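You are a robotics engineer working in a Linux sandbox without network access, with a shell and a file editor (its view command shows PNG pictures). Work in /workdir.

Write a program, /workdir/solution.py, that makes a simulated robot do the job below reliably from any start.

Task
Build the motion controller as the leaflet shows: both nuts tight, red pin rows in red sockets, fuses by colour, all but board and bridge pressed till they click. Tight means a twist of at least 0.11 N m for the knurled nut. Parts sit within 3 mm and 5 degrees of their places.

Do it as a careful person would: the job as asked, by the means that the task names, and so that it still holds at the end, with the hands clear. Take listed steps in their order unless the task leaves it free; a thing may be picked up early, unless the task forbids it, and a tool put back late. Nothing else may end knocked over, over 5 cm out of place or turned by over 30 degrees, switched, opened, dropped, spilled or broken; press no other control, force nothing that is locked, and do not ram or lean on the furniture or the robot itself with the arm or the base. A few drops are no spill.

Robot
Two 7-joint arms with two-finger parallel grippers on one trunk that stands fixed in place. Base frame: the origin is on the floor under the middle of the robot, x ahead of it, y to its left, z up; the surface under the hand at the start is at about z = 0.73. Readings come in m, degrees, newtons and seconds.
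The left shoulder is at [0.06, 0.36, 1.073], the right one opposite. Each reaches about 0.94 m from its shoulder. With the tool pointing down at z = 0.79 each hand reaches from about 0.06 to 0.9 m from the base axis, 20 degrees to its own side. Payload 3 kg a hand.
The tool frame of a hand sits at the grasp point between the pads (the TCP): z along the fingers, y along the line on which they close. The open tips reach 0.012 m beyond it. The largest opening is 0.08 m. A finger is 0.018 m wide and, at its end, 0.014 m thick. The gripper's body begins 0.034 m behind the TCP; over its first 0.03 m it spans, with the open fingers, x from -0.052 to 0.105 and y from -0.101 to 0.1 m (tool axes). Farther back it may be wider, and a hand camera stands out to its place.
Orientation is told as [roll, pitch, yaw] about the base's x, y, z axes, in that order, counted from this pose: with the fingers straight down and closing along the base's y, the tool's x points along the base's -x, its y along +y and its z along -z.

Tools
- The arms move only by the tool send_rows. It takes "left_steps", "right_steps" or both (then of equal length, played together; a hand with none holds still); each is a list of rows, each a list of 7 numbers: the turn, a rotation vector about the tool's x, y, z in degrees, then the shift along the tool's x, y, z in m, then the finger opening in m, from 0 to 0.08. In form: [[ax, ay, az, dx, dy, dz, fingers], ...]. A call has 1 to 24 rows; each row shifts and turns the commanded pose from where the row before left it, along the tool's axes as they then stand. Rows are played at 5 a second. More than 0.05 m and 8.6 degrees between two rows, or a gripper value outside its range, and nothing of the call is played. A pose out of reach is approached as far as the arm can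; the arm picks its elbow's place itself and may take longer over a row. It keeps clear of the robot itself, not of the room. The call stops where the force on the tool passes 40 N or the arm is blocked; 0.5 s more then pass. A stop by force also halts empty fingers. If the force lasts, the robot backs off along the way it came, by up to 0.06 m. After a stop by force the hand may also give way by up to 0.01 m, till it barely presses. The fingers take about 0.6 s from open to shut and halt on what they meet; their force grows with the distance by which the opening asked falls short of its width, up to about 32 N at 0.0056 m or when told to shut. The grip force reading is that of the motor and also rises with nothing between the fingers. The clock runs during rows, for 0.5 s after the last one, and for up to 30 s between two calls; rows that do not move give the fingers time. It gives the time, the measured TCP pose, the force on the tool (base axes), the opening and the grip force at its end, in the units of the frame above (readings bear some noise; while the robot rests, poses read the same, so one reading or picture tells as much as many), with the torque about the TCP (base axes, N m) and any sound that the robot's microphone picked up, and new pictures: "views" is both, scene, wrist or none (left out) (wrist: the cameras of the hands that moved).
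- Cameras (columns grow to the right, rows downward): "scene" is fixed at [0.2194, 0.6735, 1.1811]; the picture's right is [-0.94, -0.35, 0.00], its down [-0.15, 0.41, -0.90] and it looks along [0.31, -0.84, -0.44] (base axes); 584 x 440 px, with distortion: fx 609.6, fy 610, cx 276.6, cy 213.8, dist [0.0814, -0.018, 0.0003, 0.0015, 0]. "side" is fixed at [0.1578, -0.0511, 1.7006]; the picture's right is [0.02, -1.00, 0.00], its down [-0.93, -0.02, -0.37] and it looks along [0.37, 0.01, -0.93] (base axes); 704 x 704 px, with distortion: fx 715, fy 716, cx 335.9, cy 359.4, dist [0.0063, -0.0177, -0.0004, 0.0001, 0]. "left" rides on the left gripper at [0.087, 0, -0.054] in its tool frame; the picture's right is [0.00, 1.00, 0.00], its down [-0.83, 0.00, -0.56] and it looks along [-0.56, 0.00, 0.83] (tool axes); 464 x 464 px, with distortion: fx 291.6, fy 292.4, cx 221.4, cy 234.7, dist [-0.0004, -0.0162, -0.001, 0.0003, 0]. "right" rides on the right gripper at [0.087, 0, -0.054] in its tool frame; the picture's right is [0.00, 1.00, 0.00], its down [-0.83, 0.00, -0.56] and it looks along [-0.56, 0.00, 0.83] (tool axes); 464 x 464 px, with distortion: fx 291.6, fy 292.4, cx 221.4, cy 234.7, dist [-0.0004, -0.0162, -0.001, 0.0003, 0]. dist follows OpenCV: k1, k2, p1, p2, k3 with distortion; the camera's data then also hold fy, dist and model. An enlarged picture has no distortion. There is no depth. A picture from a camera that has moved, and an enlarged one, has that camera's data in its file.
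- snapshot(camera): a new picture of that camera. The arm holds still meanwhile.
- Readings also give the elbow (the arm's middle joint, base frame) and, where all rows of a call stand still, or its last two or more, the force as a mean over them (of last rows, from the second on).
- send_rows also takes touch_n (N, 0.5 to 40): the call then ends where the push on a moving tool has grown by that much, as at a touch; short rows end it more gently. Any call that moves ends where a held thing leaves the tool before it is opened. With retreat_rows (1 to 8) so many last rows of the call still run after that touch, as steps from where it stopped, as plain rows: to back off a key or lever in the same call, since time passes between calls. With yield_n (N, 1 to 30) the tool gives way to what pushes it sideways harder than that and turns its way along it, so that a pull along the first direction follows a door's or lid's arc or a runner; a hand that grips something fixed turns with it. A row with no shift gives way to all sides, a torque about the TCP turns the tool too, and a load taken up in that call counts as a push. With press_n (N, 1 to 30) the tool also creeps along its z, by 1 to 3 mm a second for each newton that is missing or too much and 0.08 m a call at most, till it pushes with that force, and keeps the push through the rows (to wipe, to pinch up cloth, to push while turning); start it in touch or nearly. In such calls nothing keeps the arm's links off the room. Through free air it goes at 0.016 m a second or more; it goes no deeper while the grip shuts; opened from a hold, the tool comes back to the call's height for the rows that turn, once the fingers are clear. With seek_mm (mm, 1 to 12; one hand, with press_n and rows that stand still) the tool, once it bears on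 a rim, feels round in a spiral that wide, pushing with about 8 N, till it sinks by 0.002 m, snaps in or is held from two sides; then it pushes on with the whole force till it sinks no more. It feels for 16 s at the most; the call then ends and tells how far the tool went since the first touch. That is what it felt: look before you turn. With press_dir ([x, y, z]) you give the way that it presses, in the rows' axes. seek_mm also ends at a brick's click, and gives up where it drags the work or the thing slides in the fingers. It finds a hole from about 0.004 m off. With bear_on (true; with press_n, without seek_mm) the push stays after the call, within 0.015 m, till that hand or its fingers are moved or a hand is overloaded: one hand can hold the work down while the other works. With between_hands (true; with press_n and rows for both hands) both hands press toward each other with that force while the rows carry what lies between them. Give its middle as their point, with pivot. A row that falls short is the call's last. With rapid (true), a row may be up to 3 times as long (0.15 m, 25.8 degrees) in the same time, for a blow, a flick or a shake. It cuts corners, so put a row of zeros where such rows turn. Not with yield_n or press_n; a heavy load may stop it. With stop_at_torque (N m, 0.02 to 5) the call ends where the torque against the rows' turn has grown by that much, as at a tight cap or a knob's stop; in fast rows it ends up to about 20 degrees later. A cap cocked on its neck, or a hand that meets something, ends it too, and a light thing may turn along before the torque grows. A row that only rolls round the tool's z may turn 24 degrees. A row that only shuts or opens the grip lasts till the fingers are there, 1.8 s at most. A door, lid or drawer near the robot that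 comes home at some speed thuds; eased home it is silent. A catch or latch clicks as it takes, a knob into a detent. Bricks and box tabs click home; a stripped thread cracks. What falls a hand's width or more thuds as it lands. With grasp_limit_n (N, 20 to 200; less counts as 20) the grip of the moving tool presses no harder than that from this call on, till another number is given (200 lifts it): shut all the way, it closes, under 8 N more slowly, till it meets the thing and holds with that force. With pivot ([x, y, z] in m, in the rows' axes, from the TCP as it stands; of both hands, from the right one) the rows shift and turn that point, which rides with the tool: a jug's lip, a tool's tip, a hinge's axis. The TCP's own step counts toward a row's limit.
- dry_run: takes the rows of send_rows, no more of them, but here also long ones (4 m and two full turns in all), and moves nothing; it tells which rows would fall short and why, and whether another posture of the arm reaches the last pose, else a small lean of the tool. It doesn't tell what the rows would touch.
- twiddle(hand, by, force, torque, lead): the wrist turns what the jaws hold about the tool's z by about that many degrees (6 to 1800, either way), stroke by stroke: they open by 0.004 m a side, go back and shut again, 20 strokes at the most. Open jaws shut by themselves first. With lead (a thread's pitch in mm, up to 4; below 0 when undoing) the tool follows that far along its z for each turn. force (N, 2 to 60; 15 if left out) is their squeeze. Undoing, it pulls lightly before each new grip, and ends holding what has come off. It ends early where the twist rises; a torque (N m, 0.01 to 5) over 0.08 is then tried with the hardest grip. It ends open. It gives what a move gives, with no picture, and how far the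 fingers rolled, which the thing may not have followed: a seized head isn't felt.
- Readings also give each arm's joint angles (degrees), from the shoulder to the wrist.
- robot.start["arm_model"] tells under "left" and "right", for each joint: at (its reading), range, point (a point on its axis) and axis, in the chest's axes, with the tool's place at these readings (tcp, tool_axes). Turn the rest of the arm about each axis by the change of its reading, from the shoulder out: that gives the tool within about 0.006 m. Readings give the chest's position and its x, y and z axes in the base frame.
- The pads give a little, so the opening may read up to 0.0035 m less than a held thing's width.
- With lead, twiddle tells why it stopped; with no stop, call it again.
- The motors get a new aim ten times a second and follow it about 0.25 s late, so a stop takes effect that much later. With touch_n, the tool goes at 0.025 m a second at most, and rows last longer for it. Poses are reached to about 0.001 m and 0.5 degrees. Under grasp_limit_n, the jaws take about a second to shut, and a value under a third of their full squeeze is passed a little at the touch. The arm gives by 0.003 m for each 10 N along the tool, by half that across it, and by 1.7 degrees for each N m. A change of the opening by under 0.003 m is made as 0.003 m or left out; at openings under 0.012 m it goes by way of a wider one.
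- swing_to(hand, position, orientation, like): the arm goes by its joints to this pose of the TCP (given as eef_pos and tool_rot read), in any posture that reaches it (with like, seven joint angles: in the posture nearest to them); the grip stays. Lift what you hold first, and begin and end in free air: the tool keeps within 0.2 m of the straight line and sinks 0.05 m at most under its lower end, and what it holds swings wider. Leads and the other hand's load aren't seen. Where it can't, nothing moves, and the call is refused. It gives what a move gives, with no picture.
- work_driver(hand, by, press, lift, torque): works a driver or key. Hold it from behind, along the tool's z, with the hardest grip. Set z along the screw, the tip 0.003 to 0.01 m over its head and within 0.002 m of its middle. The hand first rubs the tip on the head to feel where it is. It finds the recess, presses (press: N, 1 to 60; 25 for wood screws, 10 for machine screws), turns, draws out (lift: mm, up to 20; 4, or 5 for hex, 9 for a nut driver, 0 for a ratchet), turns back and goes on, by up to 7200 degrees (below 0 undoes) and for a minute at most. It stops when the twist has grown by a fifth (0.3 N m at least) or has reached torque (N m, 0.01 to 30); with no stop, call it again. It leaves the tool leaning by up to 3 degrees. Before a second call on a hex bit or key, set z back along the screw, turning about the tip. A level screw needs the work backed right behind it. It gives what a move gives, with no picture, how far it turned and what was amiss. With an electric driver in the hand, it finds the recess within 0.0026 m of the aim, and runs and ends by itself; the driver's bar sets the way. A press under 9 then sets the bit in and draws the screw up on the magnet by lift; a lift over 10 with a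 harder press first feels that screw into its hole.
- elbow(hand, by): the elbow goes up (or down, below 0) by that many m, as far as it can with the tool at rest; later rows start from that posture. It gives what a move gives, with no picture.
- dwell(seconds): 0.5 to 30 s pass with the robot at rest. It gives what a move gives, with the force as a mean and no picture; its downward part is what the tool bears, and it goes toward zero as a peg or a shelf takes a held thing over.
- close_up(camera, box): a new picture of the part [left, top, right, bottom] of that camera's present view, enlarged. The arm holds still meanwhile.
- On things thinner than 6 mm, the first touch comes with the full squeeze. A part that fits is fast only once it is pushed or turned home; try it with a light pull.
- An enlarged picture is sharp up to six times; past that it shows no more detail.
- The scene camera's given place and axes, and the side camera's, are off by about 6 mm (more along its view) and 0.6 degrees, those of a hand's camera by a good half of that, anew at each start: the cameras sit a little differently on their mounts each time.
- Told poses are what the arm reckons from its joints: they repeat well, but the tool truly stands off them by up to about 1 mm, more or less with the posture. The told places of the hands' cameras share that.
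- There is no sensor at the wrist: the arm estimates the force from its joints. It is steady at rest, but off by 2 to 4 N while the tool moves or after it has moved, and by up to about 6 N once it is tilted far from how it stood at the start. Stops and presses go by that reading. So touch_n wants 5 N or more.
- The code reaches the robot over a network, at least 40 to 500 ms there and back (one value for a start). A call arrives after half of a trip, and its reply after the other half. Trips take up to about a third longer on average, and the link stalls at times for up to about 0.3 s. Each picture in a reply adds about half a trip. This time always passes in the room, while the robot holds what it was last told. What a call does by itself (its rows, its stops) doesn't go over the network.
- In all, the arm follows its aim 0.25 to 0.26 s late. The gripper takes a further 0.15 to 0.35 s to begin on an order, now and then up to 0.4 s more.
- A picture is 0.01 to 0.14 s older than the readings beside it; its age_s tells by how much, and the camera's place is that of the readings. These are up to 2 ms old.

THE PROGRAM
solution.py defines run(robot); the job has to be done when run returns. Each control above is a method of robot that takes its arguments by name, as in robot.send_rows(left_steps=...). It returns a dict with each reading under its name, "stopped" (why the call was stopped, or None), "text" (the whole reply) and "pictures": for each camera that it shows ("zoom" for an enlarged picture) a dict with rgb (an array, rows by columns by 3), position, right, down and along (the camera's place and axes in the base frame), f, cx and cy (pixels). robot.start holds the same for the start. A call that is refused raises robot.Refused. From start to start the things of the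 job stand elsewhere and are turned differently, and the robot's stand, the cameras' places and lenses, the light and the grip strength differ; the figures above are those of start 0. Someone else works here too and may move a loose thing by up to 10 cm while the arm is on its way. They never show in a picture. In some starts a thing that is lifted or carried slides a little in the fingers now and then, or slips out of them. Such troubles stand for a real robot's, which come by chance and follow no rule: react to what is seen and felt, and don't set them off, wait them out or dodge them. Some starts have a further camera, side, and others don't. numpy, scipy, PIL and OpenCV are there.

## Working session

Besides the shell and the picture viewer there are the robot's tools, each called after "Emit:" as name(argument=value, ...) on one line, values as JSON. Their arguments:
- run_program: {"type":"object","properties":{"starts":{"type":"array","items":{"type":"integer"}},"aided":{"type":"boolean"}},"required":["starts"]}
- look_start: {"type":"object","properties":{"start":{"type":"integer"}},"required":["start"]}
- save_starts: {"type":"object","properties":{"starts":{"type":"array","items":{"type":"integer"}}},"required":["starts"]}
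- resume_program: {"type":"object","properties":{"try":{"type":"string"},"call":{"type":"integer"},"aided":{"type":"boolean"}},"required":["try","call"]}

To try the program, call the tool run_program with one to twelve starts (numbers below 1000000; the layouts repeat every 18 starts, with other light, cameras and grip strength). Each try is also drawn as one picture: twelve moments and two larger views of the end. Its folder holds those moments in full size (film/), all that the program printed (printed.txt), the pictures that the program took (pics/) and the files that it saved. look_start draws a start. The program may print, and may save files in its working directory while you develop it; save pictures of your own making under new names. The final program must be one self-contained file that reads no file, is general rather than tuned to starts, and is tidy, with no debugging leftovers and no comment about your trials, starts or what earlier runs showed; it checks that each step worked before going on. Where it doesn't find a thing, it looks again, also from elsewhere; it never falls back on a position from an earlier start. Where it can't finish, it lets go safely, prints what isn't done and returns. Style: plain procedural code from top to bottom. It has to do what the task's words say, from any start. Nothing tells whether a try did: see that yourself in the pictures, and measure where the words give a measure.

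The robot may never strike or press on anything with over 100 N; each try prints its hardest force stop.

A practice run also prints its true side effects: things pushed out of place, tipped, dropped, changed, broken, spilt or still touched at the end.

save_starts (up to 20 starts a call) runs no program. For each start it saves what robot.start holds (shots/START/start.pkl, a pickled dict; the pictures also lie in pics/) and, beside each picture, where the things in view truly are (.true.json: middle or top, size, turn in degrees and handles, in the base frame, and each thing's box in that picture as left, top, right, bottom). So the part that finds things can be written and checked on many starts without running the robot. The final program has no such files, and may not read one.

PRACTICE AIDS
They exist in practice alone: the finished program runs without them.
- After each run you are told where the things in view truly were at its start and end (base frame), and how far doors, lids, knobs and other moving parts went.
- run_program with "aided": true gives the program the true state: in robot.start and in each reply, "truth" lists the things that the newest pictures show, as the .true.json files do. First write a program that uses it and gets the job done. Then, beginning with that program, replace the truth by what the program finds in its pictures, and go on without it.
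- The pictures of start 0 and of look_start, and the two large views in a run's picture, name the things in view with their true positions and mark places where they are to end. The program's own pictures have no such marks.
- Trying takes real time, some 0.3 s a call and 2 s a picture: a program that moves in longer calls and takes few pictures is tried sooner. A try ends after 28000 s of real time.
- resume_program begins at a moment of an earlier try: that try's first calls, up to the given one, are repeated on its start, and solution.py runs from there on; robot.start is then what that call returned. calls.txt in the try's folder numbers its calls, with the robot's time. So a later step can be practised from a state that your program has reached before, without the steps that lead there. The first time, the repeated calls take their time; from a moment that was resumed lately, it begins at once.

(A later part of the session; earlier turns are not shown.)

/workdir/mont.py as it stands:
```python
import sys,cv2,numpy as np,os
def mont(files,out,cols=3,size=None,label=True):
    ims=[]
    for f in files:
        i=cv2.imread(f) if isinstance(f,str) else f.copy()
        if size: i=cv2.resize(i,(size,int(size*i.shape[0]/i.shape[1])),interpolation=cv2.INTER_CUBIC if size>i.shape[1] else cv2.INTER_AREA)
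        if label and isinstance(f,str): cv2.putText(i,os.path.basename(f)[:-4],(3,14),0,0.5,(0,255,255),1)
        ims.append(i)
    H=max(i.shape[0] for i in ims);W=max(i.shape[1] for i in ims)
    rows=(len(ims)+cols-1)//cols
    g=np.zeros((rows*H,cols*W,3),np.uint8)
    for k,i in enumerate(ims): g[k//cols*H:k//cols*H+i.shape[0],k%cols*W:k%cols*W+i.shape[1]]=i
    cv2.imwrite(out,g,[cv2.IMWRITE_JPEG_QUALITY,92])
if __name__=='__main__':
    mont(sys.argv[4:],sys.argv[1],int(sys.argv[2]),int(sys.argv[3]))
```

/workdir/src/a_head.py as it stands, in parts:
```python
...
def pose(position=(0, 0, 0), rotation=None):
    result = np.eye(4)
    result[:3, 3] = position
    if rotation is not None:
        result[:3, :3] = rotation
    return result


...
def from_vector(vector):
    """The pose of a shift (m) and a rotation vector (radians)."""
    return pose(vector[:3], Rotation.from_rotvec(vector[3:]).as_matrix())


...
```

View /workdir/v/a.jpg

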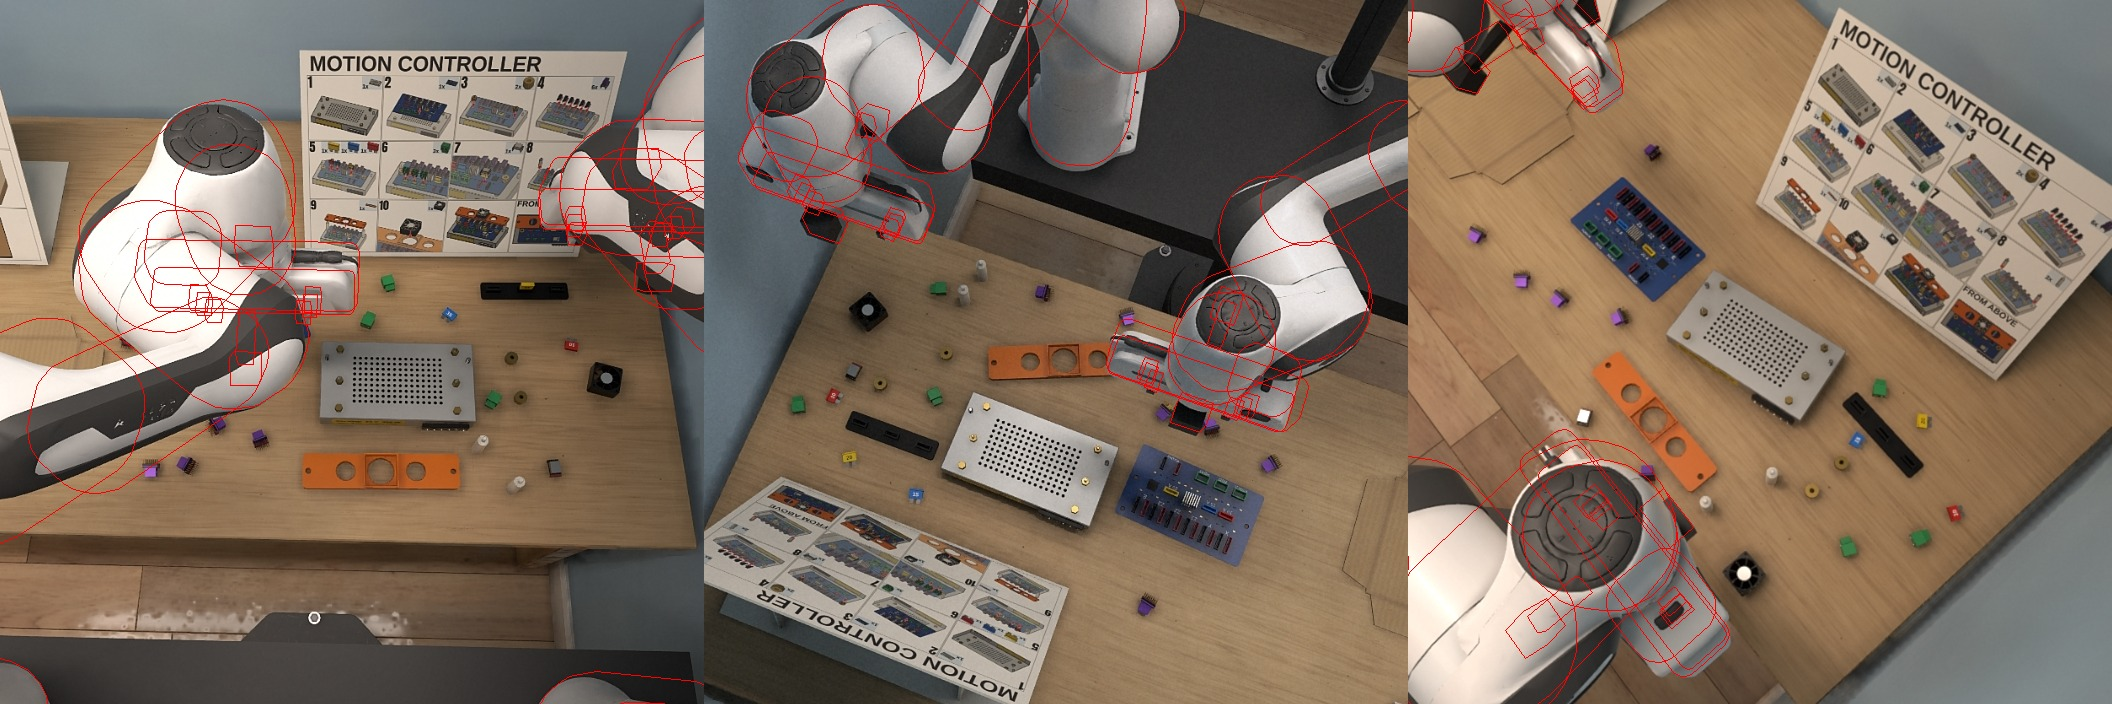

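```bash
cd /workdir && ls && cat build.py lib.py && cat src/a_head.py src/b_arm.py
```

```text
build.py
cal0.py
cal1.py
cal2.py
data0.pkl
he0.npy
lib.py
lib0.py
mont.py
ortho0.py
pics
room0.py
runs
shots
solution.py
src
start0
t_arm.py
truth.py
v
import glob,sys
def source(extra=None,upto='z'):
    s=''.join(open(f).read() for f in sorted(glob.glob('/workdir/src/*.py')) if f.split('/')[-1][0]<=upto)
    if extra: s+='\n'+open(extra).read()
    return s.rstrip()+'\n'
if __name__=='__main__':
    open('/workdir/solution.py','w').write(''.join([source()]+['\n\n'+open(f).read() for f in sys.argv[1:]]))
import glob as _g
for _f in sorted(_g.glob('/workdir/src/*.py')): exec(compile(open(_f).read(),_f,'exec'))
import pickle,time,json
from mont import mont
np.set_printoptions(precision=3,suppress=True,linewidth=170)
"""Builds the motion controller from the leaflet with two arms.

The hand cameras are calibrated on the fingers and on the vent holes of the power supply. Every
part is found by colour and measured by fitting a model of its edges to enlarged pictures. Parts
that lie on their side are stood up by passing them from one hand to the other. Each move is
checked against a model of the room, and each step is checked before the next one begins.

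Poses are 4 x 4 matrices in metres; the sizes of parts are written in millimetres.
"""
import itertools

import cv2
import numpy as np
from scipy.optimize import least_squares
from scipy.spatial import ConvexHull, cKDTree
from scipy.spatial.transform import Rotation

MM = 0.001
HANDS = ("right", "left")
OTHER = {"left": "right", "right": "left"}

# What the program knows at present: the robot, its last readings, the room and the things in it.
state = {}


# ---------------------------------------------------------------------------------------------
# Poses
# ---------------------------------------------------------------------------------------------

def pose(position=(0, 0, 0), rotation=None):
    result = np.eye(4)
    result[:3, 3] = position
    if rotation is not None:
        result[:3, :3] = rotation
    return result


def shift(x=0.0, y=0.0, z=0.0):
    return pose((x, y, z))


def turn(axis, degrees):
    return pose(rotation=Rotation.from_euler(axis, degrees, degrees=True).as_matrix())


def from_vector(vector):
    """The pose of a shift (m) and a rotation vector (radians)."""
    return pose(vector[:3], Rotation.from_rotvec(vector[3:]).as_matrix())


def to_vector(matrix):
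    return np.r_[matrix[:3, 3], Rotation.from_matrix(matrix[:3, :3]).as_rotvec()]


def inverse(matrix):
    return pose(-matrix[:3, :3].T @ matrix[:3, 3], matrix[:3, :3].T)


def moved(matrix, points):
    return np.asarray(points, float) @ matrix[:3, :3].T + matrix[:3, 3]


def raised(matrix, height):
    return shift(z=height) @ matrix


def apart(first, second):
    """The distance (m) and the angle (degrees) between two poses."""
    step = to_vector(inverse(first) @ second)
    return np.linalg.norm(step[:3]), np.degrees(np.linalg.norm(step[3:]))


def unit(vector):
    return vector / (np.linalg.norm(vector, axis=-1, keepdims=True) + 1e-12)


FINGERS_DOWN = turn("y", 180)


def hand_pose(position, yaw=0.0, pitch=0.0):
    return pose(position) @ turn("z", yaw) @ turn("y", pitch) @ FINGERS_DOWN


# ---------------------------------------------------------------------------------------------
# The shape and the reach of the arms
# ---------------------------------------------------------------------------------------------

# The right arm's links (offset, length, twist) and the mapping from their angles to the joints'
# readings. The left arm is its mirror image.
LINKS = ((0, 0, 0), (0, 0, -90), (0, 0.316, 90), (0.0825, 0, 90), (-0.0825, 0.384, -90), (0, 0, 90),
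         (0.088, 0, 90))
LINK_FRAMES = [turn("x", twist) @ shift(offset, 0, length) for offset, length, twist in LINKS]
TOOL_ON_WRIST = shift(z=0.207) @ turn("z", 135)
JOINT_SIGN = np.array([1, 1, 1, -1, 1, -1, 1])
JOINT_ZERO = np.array([0, 0, 0, 0, 0, 180, -45])
SHOULDER = np.array([0.06, -0.36, 1.073])
MIRROR = {"right": np.eye(4), "left": np.diag([1.0, -1, 1, 1])}
JOINT_LOW = np.array([-150, -90, -150, -165, -152, 12, -152])
JOINT_HIGH = np.array([150, 90, 150, -34, 152, 200, 152])


def lump(low, high, radius=0.0):
    """A box with rounded edges, given in mm, as one row: middle, axes, half sizes, radius."""
    low, high = np.array(low) * MM, np.array(high) * MM
    return np.r_[(low + high) / 2, np.eye(3).ravel(), np.abs(high - low) / 2, radius * MM][None]


def placed(matrix, lumps):
    """The lumps at one pose, or at each of a stack of poses."""
    rotation = matrix[..., None, :3, :3]
    middle = (rotation @ lumps[:, :3, None])[..., 0] + matrix[..., None, :3, 3]
    axes = rotation @ lumps[:, 3:12].reshape(-1, 3, 3)
    sizes = np.broadcast_to(lumps[:, 12:], middle.shape[:-1] + (4,))
    return np.concatenate([middle, axes.reshape(middle.shape[:-1] + (9,)), sizes], -1)


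def clearance(lumps, others, limit=0.05):
    """How far a set of lumps, or each of a stack of sets, at least stays from the others."""
    flat = lumps.reshape(-1, 16)
    result = np.full(len(flat), limit)
    axes = others[:, 3:12].reshape(-1, 3, 3)
    local = np.abs((flat[:, :3] @ axes).transpose(1, 0, 2) - np.einsum("ni,nij->nj", others[:, :3], axes))
    rough = np.linalg.norm(np.maximum(local - others[:, 12:15], 0), axis=2) - others[:, 15]
    rough -= (np.linalg.norm(flat[:, 12:15], axis=1) + flat[:, 15])[:, None]
    rows, columns = np.nonzero(rough < limit)
    for begin in range(0, len(rows), 20000):
        i, j = rows[begin:begin + 20000], columns[begin:begin + 20000]
        a, b = flat[i], others[j]
        axes_a = a[:, 3:12].reshape(-1, 3, 3)
        relative = axes_a.transpose(0, 2, 1) @ axes[j]
        between = np.einsum("ni,nij->nj", b[:, :3] - a[:, :3], axes_a)
        own, theirs = np.broadcast_to(np.eye(3), relative.shape), relative.transpose(0, 2, 1)
        near_a = np.clip(between, -a[:, 12:15], a[:, 12:15])
        towards = np.clip(np.einsum("ni,nij->nj", near_a - between, relative), -b[:, 12:15], b[:, 12:15])
        near_b = between + np.einsum("nij,nj->ni", relative, towards)
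        nearest = near_b - np.clip(near_b, -a[:, 12:15], a[:, 12:15])
        crossed = np.cross(own[:, :, None], theirs[:, None]).reshape(-1, 9, 3)
        ways = np.concatenate([own, theirs, crossed, nearest[:, None]], 1)
        length = np.linalg.norm(ways, axis=2)
        span = (np.abs(ways @ between[:, :, None]) - np.abs(ways) @ a[:, 12:15, None]
                - np.abs(ways @ relative) @ b[:, 12:15, None])[..., 0]
        gap = np.where(length > 1e-5, span / np.maximum(length, 1e-5), -1).max(1) - a[:, 15] - b[:, 15]
        np.minimum.at(result, i, np.maximum(gap, rough[i, j]))
    return result.reshape(lumps.shape[:-1]).min(-1)


ARM_LUMPS = ((0, lump((0, 0, -300), (0, 0, -60), 75)), (0, lump((0, -75, 0), (0, 75, 0), 60)),
             (2, lump((0, 0, -250), (0, 0, -70), 62)), (3, lump((0, 0, -58), (0, 0, 58), 57)),
             (4, lump((0, 0, -320), (0, 0, -220), 60)), (4, lump((-10, 50, -200), (10, 80, -140), 32)),
             (4, lump((-10, 80, -140), (10, 95, -30), 28)), (4, lump((0, 0, 0), (0, 80, 0), 54)),
             (5, lump((10, -5, 0), (88, 32, 0), 50)), (6, lump((0, 0, 10), (0, 0, 70), 46)),
             (6, placed(turn("z", 45), lump((40, -14, 76), (68, 14, 86), 18))))
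PALM = np.vstack([lump((-15, -94, -50), (15, 94, -40), 6), lump((-14, -93, -98), (14, 93, -55), 10),
                  lump((-52, -17, -82), (-28, 17, -44)), lump((40, -7, -85), (85, 7, -62)),
                  placed(shift(0.089, 0, -0.062) @ turn("y", -34), lump((-13, -13, -13), (13, 13, 13)))])
FINGER = np.vstack([lump((-9, 0, -7), (9, 15, 12)), lump((-10, 8, -20), (10, 22, -7)),
                    lump((-11, 10, -35), (11, 26, -20))])


def finger_lumps(opening):
    one = placed(shift(y=opening / 2), FINGER)
    return np.vstack([one, placed(turn("z", 180), one)])


def hand_lumps(opening):
    return np.vstack([finger_lumps(opening), PALM])


def link_poses(hand, angles):
    """The pose of each link, for link angles in degrees (one posture or a stack)."""
    angles = np.radians(angles)
    frame, frames = MIRROR[hand] @ pose(SHOULDER), []
    for index, link in enumerate(LINK_FRAMES):
        spin = np.zeros(angles.shape[:-1] + (4, 4)) + np.eye(4)
        spin[..., 0, 0] = spin[..., 1, 1] = np.cos(angles[..., index])
        spin[..., 1, 0] = np.sin(angles[..., index])
        spin[..., 0, 1] = -spin[..., 1, 0]
        frame = frame @ link @ spin
        frames.append(frame)
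    return frames


def tool_pose(hand, angles):
    return link_poses(hand, angles)[6] @ TOOL_ON_WRIST @ MIRROR[hand]


def arm_lumps(hand, angles, on_tool):
    frames = link_poses(hand, angles)
    return np.concatenate([placed(frames[link], lumps) for link, lumps in ARM_LUMPS]
                          + [placed(frames[6] @ TOOL_ON_WRIST @ MIRROR[hand], on_tool)], -2)


def all_postures(hand, tool):
    """The postures that reach the tool's pose, one or more for each angle of the last joint."""
    wrist = MIRROR[hand] @ tool @ MIRROR[hand] @ inverse(TOOL_ON_WRIST)
    q7 = np.radians(np.arange(JOINT_LOW[6], JOINT_HIGH[6], 1.0))
    sixth = wrist[:3, :3] @ Rotation.from_euler("ZX", np.c_[-q7, 0 * q7 - np.pi / 2]).as_matrix()
    back = np.einsum("nji,nj->ni", sixth, SHOULDER - wrist[:3, 3] + 0.088 * sixth[:, :, 0])
    upper, fore = np.hypot(0.316, 0.0825), np.hypot(0.384, 0.0825)
    cosine = (upper ** 2 + fore ** 2 - (back ** 2).sum(1)) / (2 * upper * fore)
    q4 = np.arccos(np.clip(cosine, -1, 1)) + np.arctan2(0.316, 0.0825) + np.arctan2(0.384, 0.0825) - 2 * np.pi
    across = 0.0825 - 0.0825 * np.cos(q4) - 0.316 * np.sin(q4)
    along = 0.0825 * np.sin(q4) - 0.316 * np.cos(q4) - 0.384
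    sine = along / np.hypot(back[:, 0], back[:, 1])
    keep = (np.abs(cosine) < 1) & (np.abs(sine) < 1)
    if not keep.any():
        return np.zeros((0, 7))
    q4, q7, back, across, sine, sixth = (a[keep] for a in (q4, q7, back, across, sine, sixth))
    found = []
    for angle in (np.arcsin(sine), np.pi - np.arcsin(sine)):
        q6 = angle - np.arctan2(back[:, 1], back[:, 0])
        q5 = np.arctan2(0, across) - np.arctan2(-back[:, 2], np.cos(q6) * back[:, 0] - np.sin(q6) * back[:, 1])
        third = sixth
        for q, twist in ((q6, 90), (q5, -90), (q4, 90)):
            third = third @ Rotation.from_euler("ZX", np.c_[-q, 0 * q - np.radians(twist)]).as_matrix()
        q2 = np.arccos(np.clip(third[:, 2, 2], -1, 1))
        q1, q3 = np.arctan2(third[:, 1, 2], third[:, 0, 2]), np.arctan2(third[:, 2, 1], -third[:, 2, 0])
        found += [np.c_[q1, q2, q3, q4, q5, q6, q7], np.c_[q1 + np.pi, -q2, q3 + np.pi, q4, q5, q6, q7]]
    found = (np.degrees(np.vstack(found)) - JOINT_LOW) % 360 + JOINT_LOW
    return found[(found <= JOINT_HIGH).all(1)]


def strain(angles):
    """How awkward postures are: twisted links, a stretched arm and joints near their ends."""
    room = np.minimum(angles - JOINT_LOW, JOINT_HIGH - angles)
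    return (((angles / (110, 150, 55, np.inf, 90, np.inf, 170)) ** 2).sum(-1)
            + (np.maximum(1 - room / 20, 0) ** 2).sum(-1))
```

```bash
cd /workdir && cat src/c_model.py && cat lib0.py && cat cal0.py && cat truth.py && cat mont.py
```

```text
# ---------------------------------------------------------------------------------------------
# Models made of convex pieces, and what a camera sees of them
# ---------------------------------------------------------------------------------------------

COLOURS = ("wood", "purple", "red", "blue", "yellow", "green", "orange", "brass", "grey", "black", "any")
ANY = COLOURS.index("any")
SIGNS = np.array(list(itertools.product((-1, 1), repeat=3)))


def cuboid(colour, x, y, bottom, top, width, depth, bevel=0.0):
    half = np.array([width, depth, top - bottom]) / 2
    corners = SIGNS * half if not bevel else np.vstack([SIGNS * (half - bevel * (1 - axis)) for axis in np.eye(3)])
    return colour, corners + (x, y, (bottom + top) / 2)


def plate(colour, bottom, top, width, depth, radius):
    angles = np.radians(np.arange(0, 91, 22.5))
    arc = np.c_[np.cos(angles), np.sin(angles)] * radius + (width / 2 - radius, depth / 2 - radius)
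    return colour, np.vstack([np.c_[arc * sign[:2], np.full(len(arc), top if sign[2] > 0 else bottom)]
                              for sign in SIGNS])


def turned(colour, x, y, profile, sides=20):
    """A round piece from its (height, radius) pairs."""
    angles = np.arange(sides) * 2 * np.pi / sides
    return colour, np.vstack([np.c_[x + radius * np.cos(angles), y + radius * np.sin(angles), 0 * angles + height]
                              for height, radius in profile])


def make_model(pieces):
    corners, planes, edges, faces, owner = [], [], [], [], []
    for index, (_, points) in enumerate(pieces):
        hull = ConvexHull(points)
        same = np.abs(hull.equations[:, None] - hull.equations).max(2) < 1e-6
        face = same.argmax(1)
        first = sum(map(len, corners))
        for one, (triangle, neighbours) in enumerate(zip(hull.simplices, hull.neighbors)):
            for side, two in enumerate(neighbours):
                if face[one] < face[two]:
                    edges.append(np.delete(triangle, side) + first)
                    faces.append(hull.equations[[one, two], :3])
                    owner.append(index)
        corners.append(points * MM)
        planes.append(hull.equations[np.unique(face)] * (1, 1, 1, MM))
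    return dict(corners=np.vstack(corners), planes=planes, edges=np.array(edges), faces=np.array(faces),
                owner=np.array(owner), colour=np.array([COLOURS.index(colour) for colour, _ in pieces]),
                low=np.array([points.min(0) for points in corners]),
                high=np.array([points.max(0) for points in corners]))


def middle_of(model):
    return (model["low"].min(0) + model["high"].max(0)) / 2


def project(picture, points):
    local = moved(inverse(picture["pose"]), points)
    return local[..., :2] / np.maximum(local[..., 2:], 1e-4) * picture["f"] + picture["centre"]


def rays(picture, pixels):
    """Directions in the base frame, of length 1 along the camera's axis."""
    flat = (np.asarray(pixels, float) - picture["centre"]) / picture["f"]
    return np.concatenate([flat, np.ones(flat.shape[:-1] + (1,))], -1) @ picture["pose"][:3, :3].T


def on_level(picture, pixels, height):
    ways, eye = rays(picture, pixels), picture["pose"][:3, 3]
    return eye + ways * (height - eye[2]) / np.minimum(ways[..., 2:], -1e-3)


def cast(picture, pixels, scene):
    """For each pixel: the depth, the entry of the scene [(model, pose)], its piece and the colour met."""
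    ways = rays(picture, pixels)
    depth = np.full(len(ways), np.inf)
    entry, piece, colour = np.full((3, len(ways)), -1)
    for number, (model, place) in enumerate(scene):
        ends = np.where(SIGNS[None] < 0, model["low"][:, None], model["high"][:, None])
        outline = project(picture, moved(place, ends))
        low, high = outline.min(1), outline.max(1)
        within = np.nonzero(((pixels >= low.min(0)) & (pixels <= high.max(0))).all(1))[0]
        if not len(within):
            continue
        eye, local = moved(inverse(place), picture["pose"][:3, 3]), ways[within] @ place[:3, :3]
        u, v = pixels[within].T
        for index, planes in enumerate(model["planes"]):
            near = np.nonzero((u >= low[index, 0]) & (u <= high[index, 0])
                              & (v >= low[index, 1]) & (v <= high[index, 1]))[0]
            if not len(near):
                continue
            slope = planes[:, :3] @ local[near].T + 1e-15
            reach = -(planes[:, :3] @ eye + planes[:, 3])[:, None] / slope
            enter = np.where(slope < 0, reach, -np.inf).max(0)
            hit = (enter > 0) & (enter < np.where(slope > 0, reach, np.inf).min(0)) & (enter < depth[within[near]])
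            rows = within[near[hit]]
            depth[rows], entry[rows], piece[rows], colour[rows] = enter[hit], number, index, model["colour"][index]
    return depth, entry, piece, colour


def visible_edges(picture, model, place, others, spacing):
    """Points on those edges of the model that the picture should show, about spacing pixels apart."""
    ends = moved(place, model["corners"])[model["edges"]]
    facing = np.einsum("eki,ei->ek", model["faces"] @ place[:3, :3].T, picture["pose"][:3, 3] - ends[:, 0]) > 0
    crease = facing.all(1) & ((model["faces"][:, 0] * model["faces"][:, 1]).sum(1) < 0.5)
    ahead = (moved(inverse(picture["pose"]), ends)[..., 2] > 0.02).all(1)
    span = np.diff(project(picture, ends), axis=1)[:, 0]
    count = np.round(np.linalg.norm(span, axis=1) / spacing + 0.25).astype(int)
    count = np.minimum(count, 400) * (((facing.sum(1) == 1) | crease) & ahead)
    edge = np.repeat(np.arange(len(ends)), count)
    share = (np.arange(len(edge)) - np.repeat(np.cumsum(count) - count, count) + 0.5) / count[edge]
    points = ends[edge, 0] + share[:, None] * (ends[edge, 1] - ends[edge, 0])
    pixels = project(picture, points)
    keep = ((pixels > 6) & (pixels < len(picture["rgb"]) - 7)).all(1)
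    edge, share, points, pixels = edge[keep], share[keep], points[keep], pixels[keep]
    normal = unit(span[edge])[:, ::-1] * (1, -1)
    met = cast(picture, np.vstack([pixels - normal, pixels + normal]), [(model, place)] + others)
    depth, entry, piece, colour = (values.reshape(2, -1) for values in met)
    own = (entry == 0) & (piece == model["owner"][edge])
    outer, column = own[0].astype(int), np.arange(len(edge))
    inside, outside = model["colour"][model["owner"][edge]], colour[outer, column]
    behind = depth[outer, column] - moved(inverse(picture["pose"]), points)[:, 2]
    contour = (own.sum(0) == 1) & (behind > -0.5 * MM) & ((inside != outside) | (behind > 2 * MM))
    keep = (contour | (own.all(0) & crease[edge])) & (inside != ANY)
    return {key: values[keep] for key, values in dict(
        points=moved(inverse(place), points), normal=normal * (2 * outer - 1)[:, None], inside=inside,
        outside=outside, edge=edge, share=share).items()}


def profiles(image, pixels, normal, steps):
    """The image along short lines across the edges, averaged a little along them."""
    total = 0
    for aside in (-1.3, 0, 1.3):
        at = (pixels + aside * normal[:, ::-1] * (1, -1))[:, None] + steps[:, None] * normal[:, None]
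        total = total + cv2.remap(image, at.astype(np.float32), None, cv2.INTER_LINEAR,
                                  borderMode=cv2.BORDER_REPLICATE)
    return total / 3


def sharp_edges(picture, pixels, normal, window):
    """The offset of the clearest step in colour across each edge, and how clear it is."""
    steps = np.arange(-window - 1.5, window + 1.6, 0.5)
    values = profiles(picture["smooth"], pixels, normal, steps)
    slope = np.linalg.norm(values[:, 2:] - values[:, :-2], axis=2)
    steps = steps[1:-1]
    peak = (slope[:, 1:-1] >= slope[:, :-2]) & (slope[:, 1:-1] > slope[:, 2:])
    best = (peak * slope[:, 1:-1] * np.exp(-0.5 * (steps[1:-1] / window) ** 2)).argmax(1) + 1
    row = np.arange(len(best))
    before, top, after = slope[row, best - 1], slope[row, best], slope[row, best + 1]
    offset = steps[best] + 0.25 * np.clip((after - before) / np.maximum(2 * top - before - after, 1e-6), -1, 1)
    return offset, peak[row, best - 1] * np.clip((top - 2.0) / 8, 0, 1)


import numpy as np, cv2, pickle, time
from scipy.spatial.transform import Rotation as Rot
R0=np.diag([-1.,1,-1])
S={'log':[]}
def note(r):
    S['r']=r
    return r
def pose(h):
    r=S['r']
    return np.array(r[h+'_eef_pos']), Rot.from_euler('xyz',r[h+'_tool_rot'],degrees=True).as_matrix()@R0
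def down(yaw,pitch=0):
    return Rot.from_euler('xyz',[0,pitch,yaw],degrees=True).as_matrix()@R0
def move(robot,h,p,R,g=0.08,**k):
    p=np.array(p,float)
    p0,Ra=S.get(h) or pose(h)
    rv=Rot.from_matrix(Ra.T@R).as_rotvec()
    n=int(max(1,np.ceil(np.linalg.norm(p-p0)/0.04),np.ceil(np.degrees(np.linalg.norm(rv))/8)))
    rows=[]
    for i in range(n):
        Ri=Ra@Rot.from_rotvec(rv*i/n).as_matrix()
        rows.append(list(np.degrees(rv/n))+list(Ri.T@(p-p0)/n)+[g])
    for i in range(0,n,24):
        r=note(robot.send_rows(**{h+'_steps':rows[i:i+24]},**k))
    p1,R1=pose(h)
    S[h]=(p,R)
    if r['stopped'] or np.linalg.norm(p1-p)>0.003:
        S[h]=None
        print('move',h,np.round(p,4),'err',np.round((p1-p)*1000,1),np.round(Rot.from_matrix(R1@R.T).as_rotvec(degrees=True),2),r['stopped'],r['time_s'])
    return r
def zoom(robot,h,P,half,tag):
    p,R=pose(h)
    d=R.T@(np.array(P)-p)-[0.087,0,-0.054]
    x,y,z=d[1],d@[-0.8269,0,-0.5623],d@[-0.5623,0,0.8269]
    u,v=np.clip([291.6*x/z+221.4,292.4*y/z+234.7],half,464-half)
    r=robot.close_up(camera=h,box=[int(u-half),int(v-half),int(u+half),int(v+half)])
    z=dict(r['pictures']['zoom'],tag=tag,hand=h,tcp=p,R=R,gap=S['r'][h+'_finger_gap'],q=S['r'][h+'_joint angles'],P=P)
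    S['log'].append(z)
def look(robot,h,P,yaw,dist,pitch=0,g=0.08):
    R=down(yaw,pitch)
    cam=np.array(P)-R@np.array([-0.5623,0,0.8269])*dist
    move(robot,h,cam-R@np.array([0.087,0,-0.054]),R,g=g)
import pickle,cv2,numpy as np
from scipy.spatial.transform import Rotation as Rot
from scipy.optimize import least_squares
from scipy.spatial import cKDTree
np.set_printoptions(precision=3,suppress=True,linewidth=160)
def se3(v):
    T=np.eye(4); T[:3,:3]=Rot.from_rotvec(v[3:]).as_matrix(); T[:3,3]=v[:3]; return T
def camT(z):
    R=np.c_[z['right'],z['down'],z['along']]; u,_,v=np.linalg.svd(R)
    T=np.eye(4);T[:3,:3]=u@v;T[:3,3]=z['position'];return T
def proj(z,C,P):
    d=(P-C[:3,3])@C[:3,:3]
    return d[...,:2]/d[...,2:]*z['f']+[z['cx'],z['cy']]
def back(z,C,uv,h):
    d=np.c_[(uv-[z['cx'],z['cy']])/z['f'],np.ones(len(uv))]@C[:3,:3].T
    return C[:3,3]+d*((h-C[2,3])/d[:,2:])
def dots(z):
    g=cv2.GaussianBlur(z['rgb'].astype(np.float32).mean(2),(0,0),0.7)
    k=int(z['f']/0.2*0.008)|1
    bg=cv2.morphologyEx(g,cv2.MORPH_CLOSE,np.ones((k,k)))
    d=1-g/(bg+1)
    n,l,st,c=cv2.connectedComponentsWithStats((d>0.4).astype(np.uint8))
    out=[]
    for i in range(1,n):
        x,y,w,h,a=st[i]
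        if a<6 or max(w,h)>k or a<0.55*w*h or min(x,y)<3 or max(x+w,y+h)>460: continue
        p=np.clip(d[y-2:y+h+2,x-2:x+w+2]-0.15,0,None); yy,xx=np.mgrid[y-2:y+h+2,x-2:x+w+2]
        out.append([(p*xx).sum()/p.sum(),(p*yy).sum()/p.sum()])
    return np.array(out)
def grid(z):
    uv=dots(z); P=back(z,camT(z),uv,0.76)[:,:2]
    t=cKDTree(P); d,_=t.query(P,3); ok=(np.abs(d[:,1:]-0.0082)<0.0012).all(1)
    uv,P=uv[ok],P[ok]; ok=np.linalg.norm(P-np.median(P,0),axis=1)<0.085; uv,P=uv[ok],P[ok]
    c=P.mean(0); _,_,V=np.linalg.svd(P-c); ax=V[0]*-np.sign(V[0][1]); Q=(P-c)@np.c_[ax,[-ax[1],ax[0]]]
    pit=np.median(d[:,1][d[:,1]>0.007])
    ij=np.round((Q-Q.min(0))/np.ptp(Q,axis=0)*[15,8])-[7.5,4]
    return uv,ij
if __name__=='__main__':
    L=pickle.load(open('data0.pkl','rb'))
    V=[]
    for z in L:
        if z['tag']=='psu':
            uv,ij=grid(z)
            ok,r,t=cv2.solvePnP(np.c_[ij*0.008,0*ij[:,0]],uv,np.array([[z['f'],0,z['cx']],[0,z['f'],z['cy']],[0,0,1]]),None,flags=cv2.SOLVEPNP_IPPE)
            e=proj(z,np.linalg.inv(se3(np.r_[t.ravel(),r.ravel()])),np.c_[ij*0.008,0*ij[:,0]])-uv
            print(z['hand'],len(uv),e.std(0),z['q'])
            if len(uv)==144: V.append((z,uv,ij))
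    def res(x,per=False):
        o=[]
        for z,uv,ij in V:
            C=camT(z)@se3(x[:6] if z['hand']=='left' else x[6:12])
            T=se3(np.r_[x[12:15],0,0,x[15]])
            P=np.c_[ij*x[16:18],0*ij[:,0]]@T[:3,:3].T+T[:3,3]
            o.append(proj(z,C,P)-uv)
        return o if per else np.concatenate(o).ravel()
    x=least_squares(res,np.r_[np.zeros(12),0.503,-0.131,0.76,-np.pi/2,0.008,0.008],x_scale=0.001).x
    print(x[:3]*1e3,np.degrees(x[3:6]),x[6:9]*1e3,np.degrees(x[9:12]),x[12:15]*1e3,np.degrees(x[15]),x[16:]*1e3)
    for (z,_,_),e in zip(V,res(x,True)): print(z['hand'],e.mean(0)*220/z['f'],e.std(0))
    np.save('he0.npy',x)
import json,glob
def things(s):
    out=[]
    for f in sorted(glob.glob(f'/workdir/shots/{s}/pics/*.true.json')):
        for t in json.load(open(f))['things']:
            if not any(o['name']==t['name'] and o['centre']==t['centre'] for o in out): out.append(t)
    return out
if __name__=='__main__':
    for s in range(18):
        T=things(s)
        print(s,' | '.join(f"{t['name'].split()[0][:5]} {t['centre'][0]:.2f},{t['centre'][1]:.2f} y{t['yaw']:.0f} t{t['tilt']}" for t in sorted(T,key=lambda t:t['name'])))
    print({(t['name'],tuple(t['size'])) for s in range(18) for t in things(s)})
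import sys,cv2,numpy as np,os
def mont(files,out,cols=3,size=None,label=True):
    ims=[]
    for f in files:
        i=cv2.imread(f) if isinstance(f,str) else f.copy()
        if size: i=cv2.resize(i,(size,int(size*i.shape[0]/i.shape[1])),interpolation=cv2.INTER_CUBIC if size>i.shape[1] else cv2.INTER_AREA)
        if label and isinstance(f,str): cv2.putText(i,os.path.basename(f)[:-4],(3,14),0,0.5,(0,255,255),1)
        ims.append(i)
    H=max(i.shape[0] for i in ims);W=max(i.shape[1] for i in ims)
    rows=(len(ims)+cols-1)//cols
    g=np.zeros((rows*H,cols*W,3),np.uint8)
    for k,i in enumerate(ims): g[k//cols*H:k//cols*H+i.shape[0],k%cols*W:k%cols*W+i.shape[1]]=i
    cv2.imwrite(out,g,[cv2.IMWRITE_JPEG_QUALITY,92])
if __name__=='__main__':
    mont(sys.argv[4:],sys.argv[1],int(sys.argv[2]),int(sys.argv[3]))
```

View /workdir/start0/pics/000_side.png

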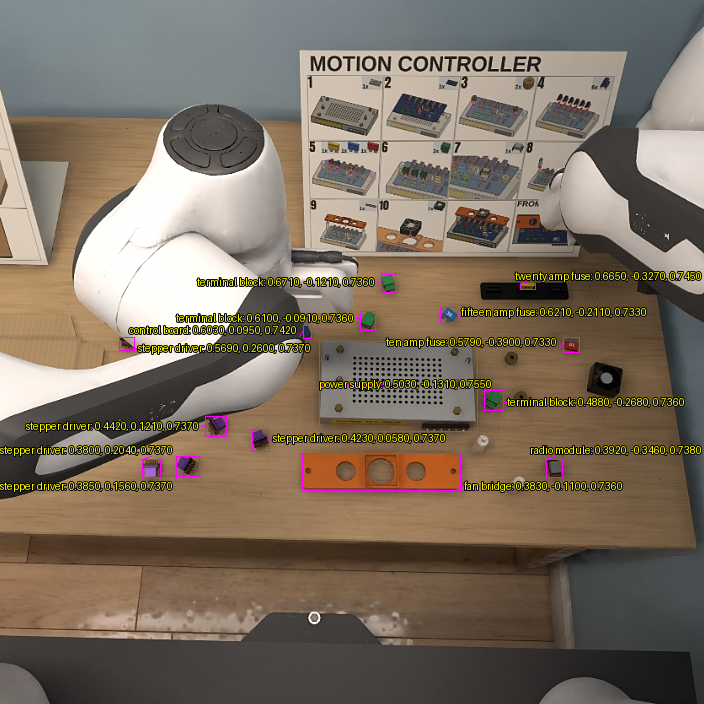

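```bash
cd /workdir && cat > dat.py <<'EOF'
from lib import *
HE={'left':np.r_[np.array([2.33,-0.01,-1.15])*MM,np.radians([0.109,0.13,-0.273])],'right':np.r_[np.array([0.10,0.09,-4.76])*MM,np.radians([-0.082,-0.089,0.274])]}
def camT(z):
    R=np.c_[z['right'],z['down'],z['along']]; u,_,v=np.linalg.svd(R)
    return pose(z['position'],u@v)
def pic(z):
    p=dict(z); p['pose']=camT(z)@from_vector(HE[z['hand']]); p['centre']=np.array([z['cx'],z['cy']])
    p['smooth']=cv2.GaussianBlur(np.sqrt(z['rgb'].astype(np.float32))*16,(0,0),0.9)
    return p
D=[pic(z) for z in pickle.load(open('/workdir/data0.pkl','rb'))]
def bgr(p): return np.ascontiguousarray(p['rgb'][...,::-1])
EOF
python3 -c "
from dat import *
mont([bgr(D[i]) for i in range(45,53)],'v/a.jpg',4,464)
mont([bgr(D[i]) for i in range(33,45)],'v/b.jpg',4,464)
for i in list(range(33,53)): print(i,D[i]['P'],D[i]['f'])
"
```

```text
33 [0.603 0.095 0.738] 419.6
34 [0.586 0.142 0.738] 750.5
35 [0.62  0.048 0.738] 750.8
36 [0.603 0.095 0.738] 419.6
37 [0.586 0.142 0.738] 750.8
38 [0.62  0.048 0.738] 750.8
39 [0.603 0.095 0.738] 419.8
40 [0.586 0.142 0.738] 750.5
41 [0.62  0.048 0.738] 750.8
42 [0.603 0.095 0.738] 419.8
43 [0.586 0.142 0.738] 750.8
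44 [0.62  0.048 0.738] 750.8
45 [0.469, 0.238, 0.737] 1610.1
46 [0.469, 0.238, 0.737] 1610.1
47 [0.469, 0.238, 0.737] 1610.1
48 [0.469, 0.238, 0.737] 1690.9
49 [0.569, 0.26, 0.737] 1610.1
50 [0.569, 0.26, 0.737] 1610.1
51 [0.569, 0.26, 0.737] 1610.1
52 [0.569, 0.26, 0.737] 1690.9
```

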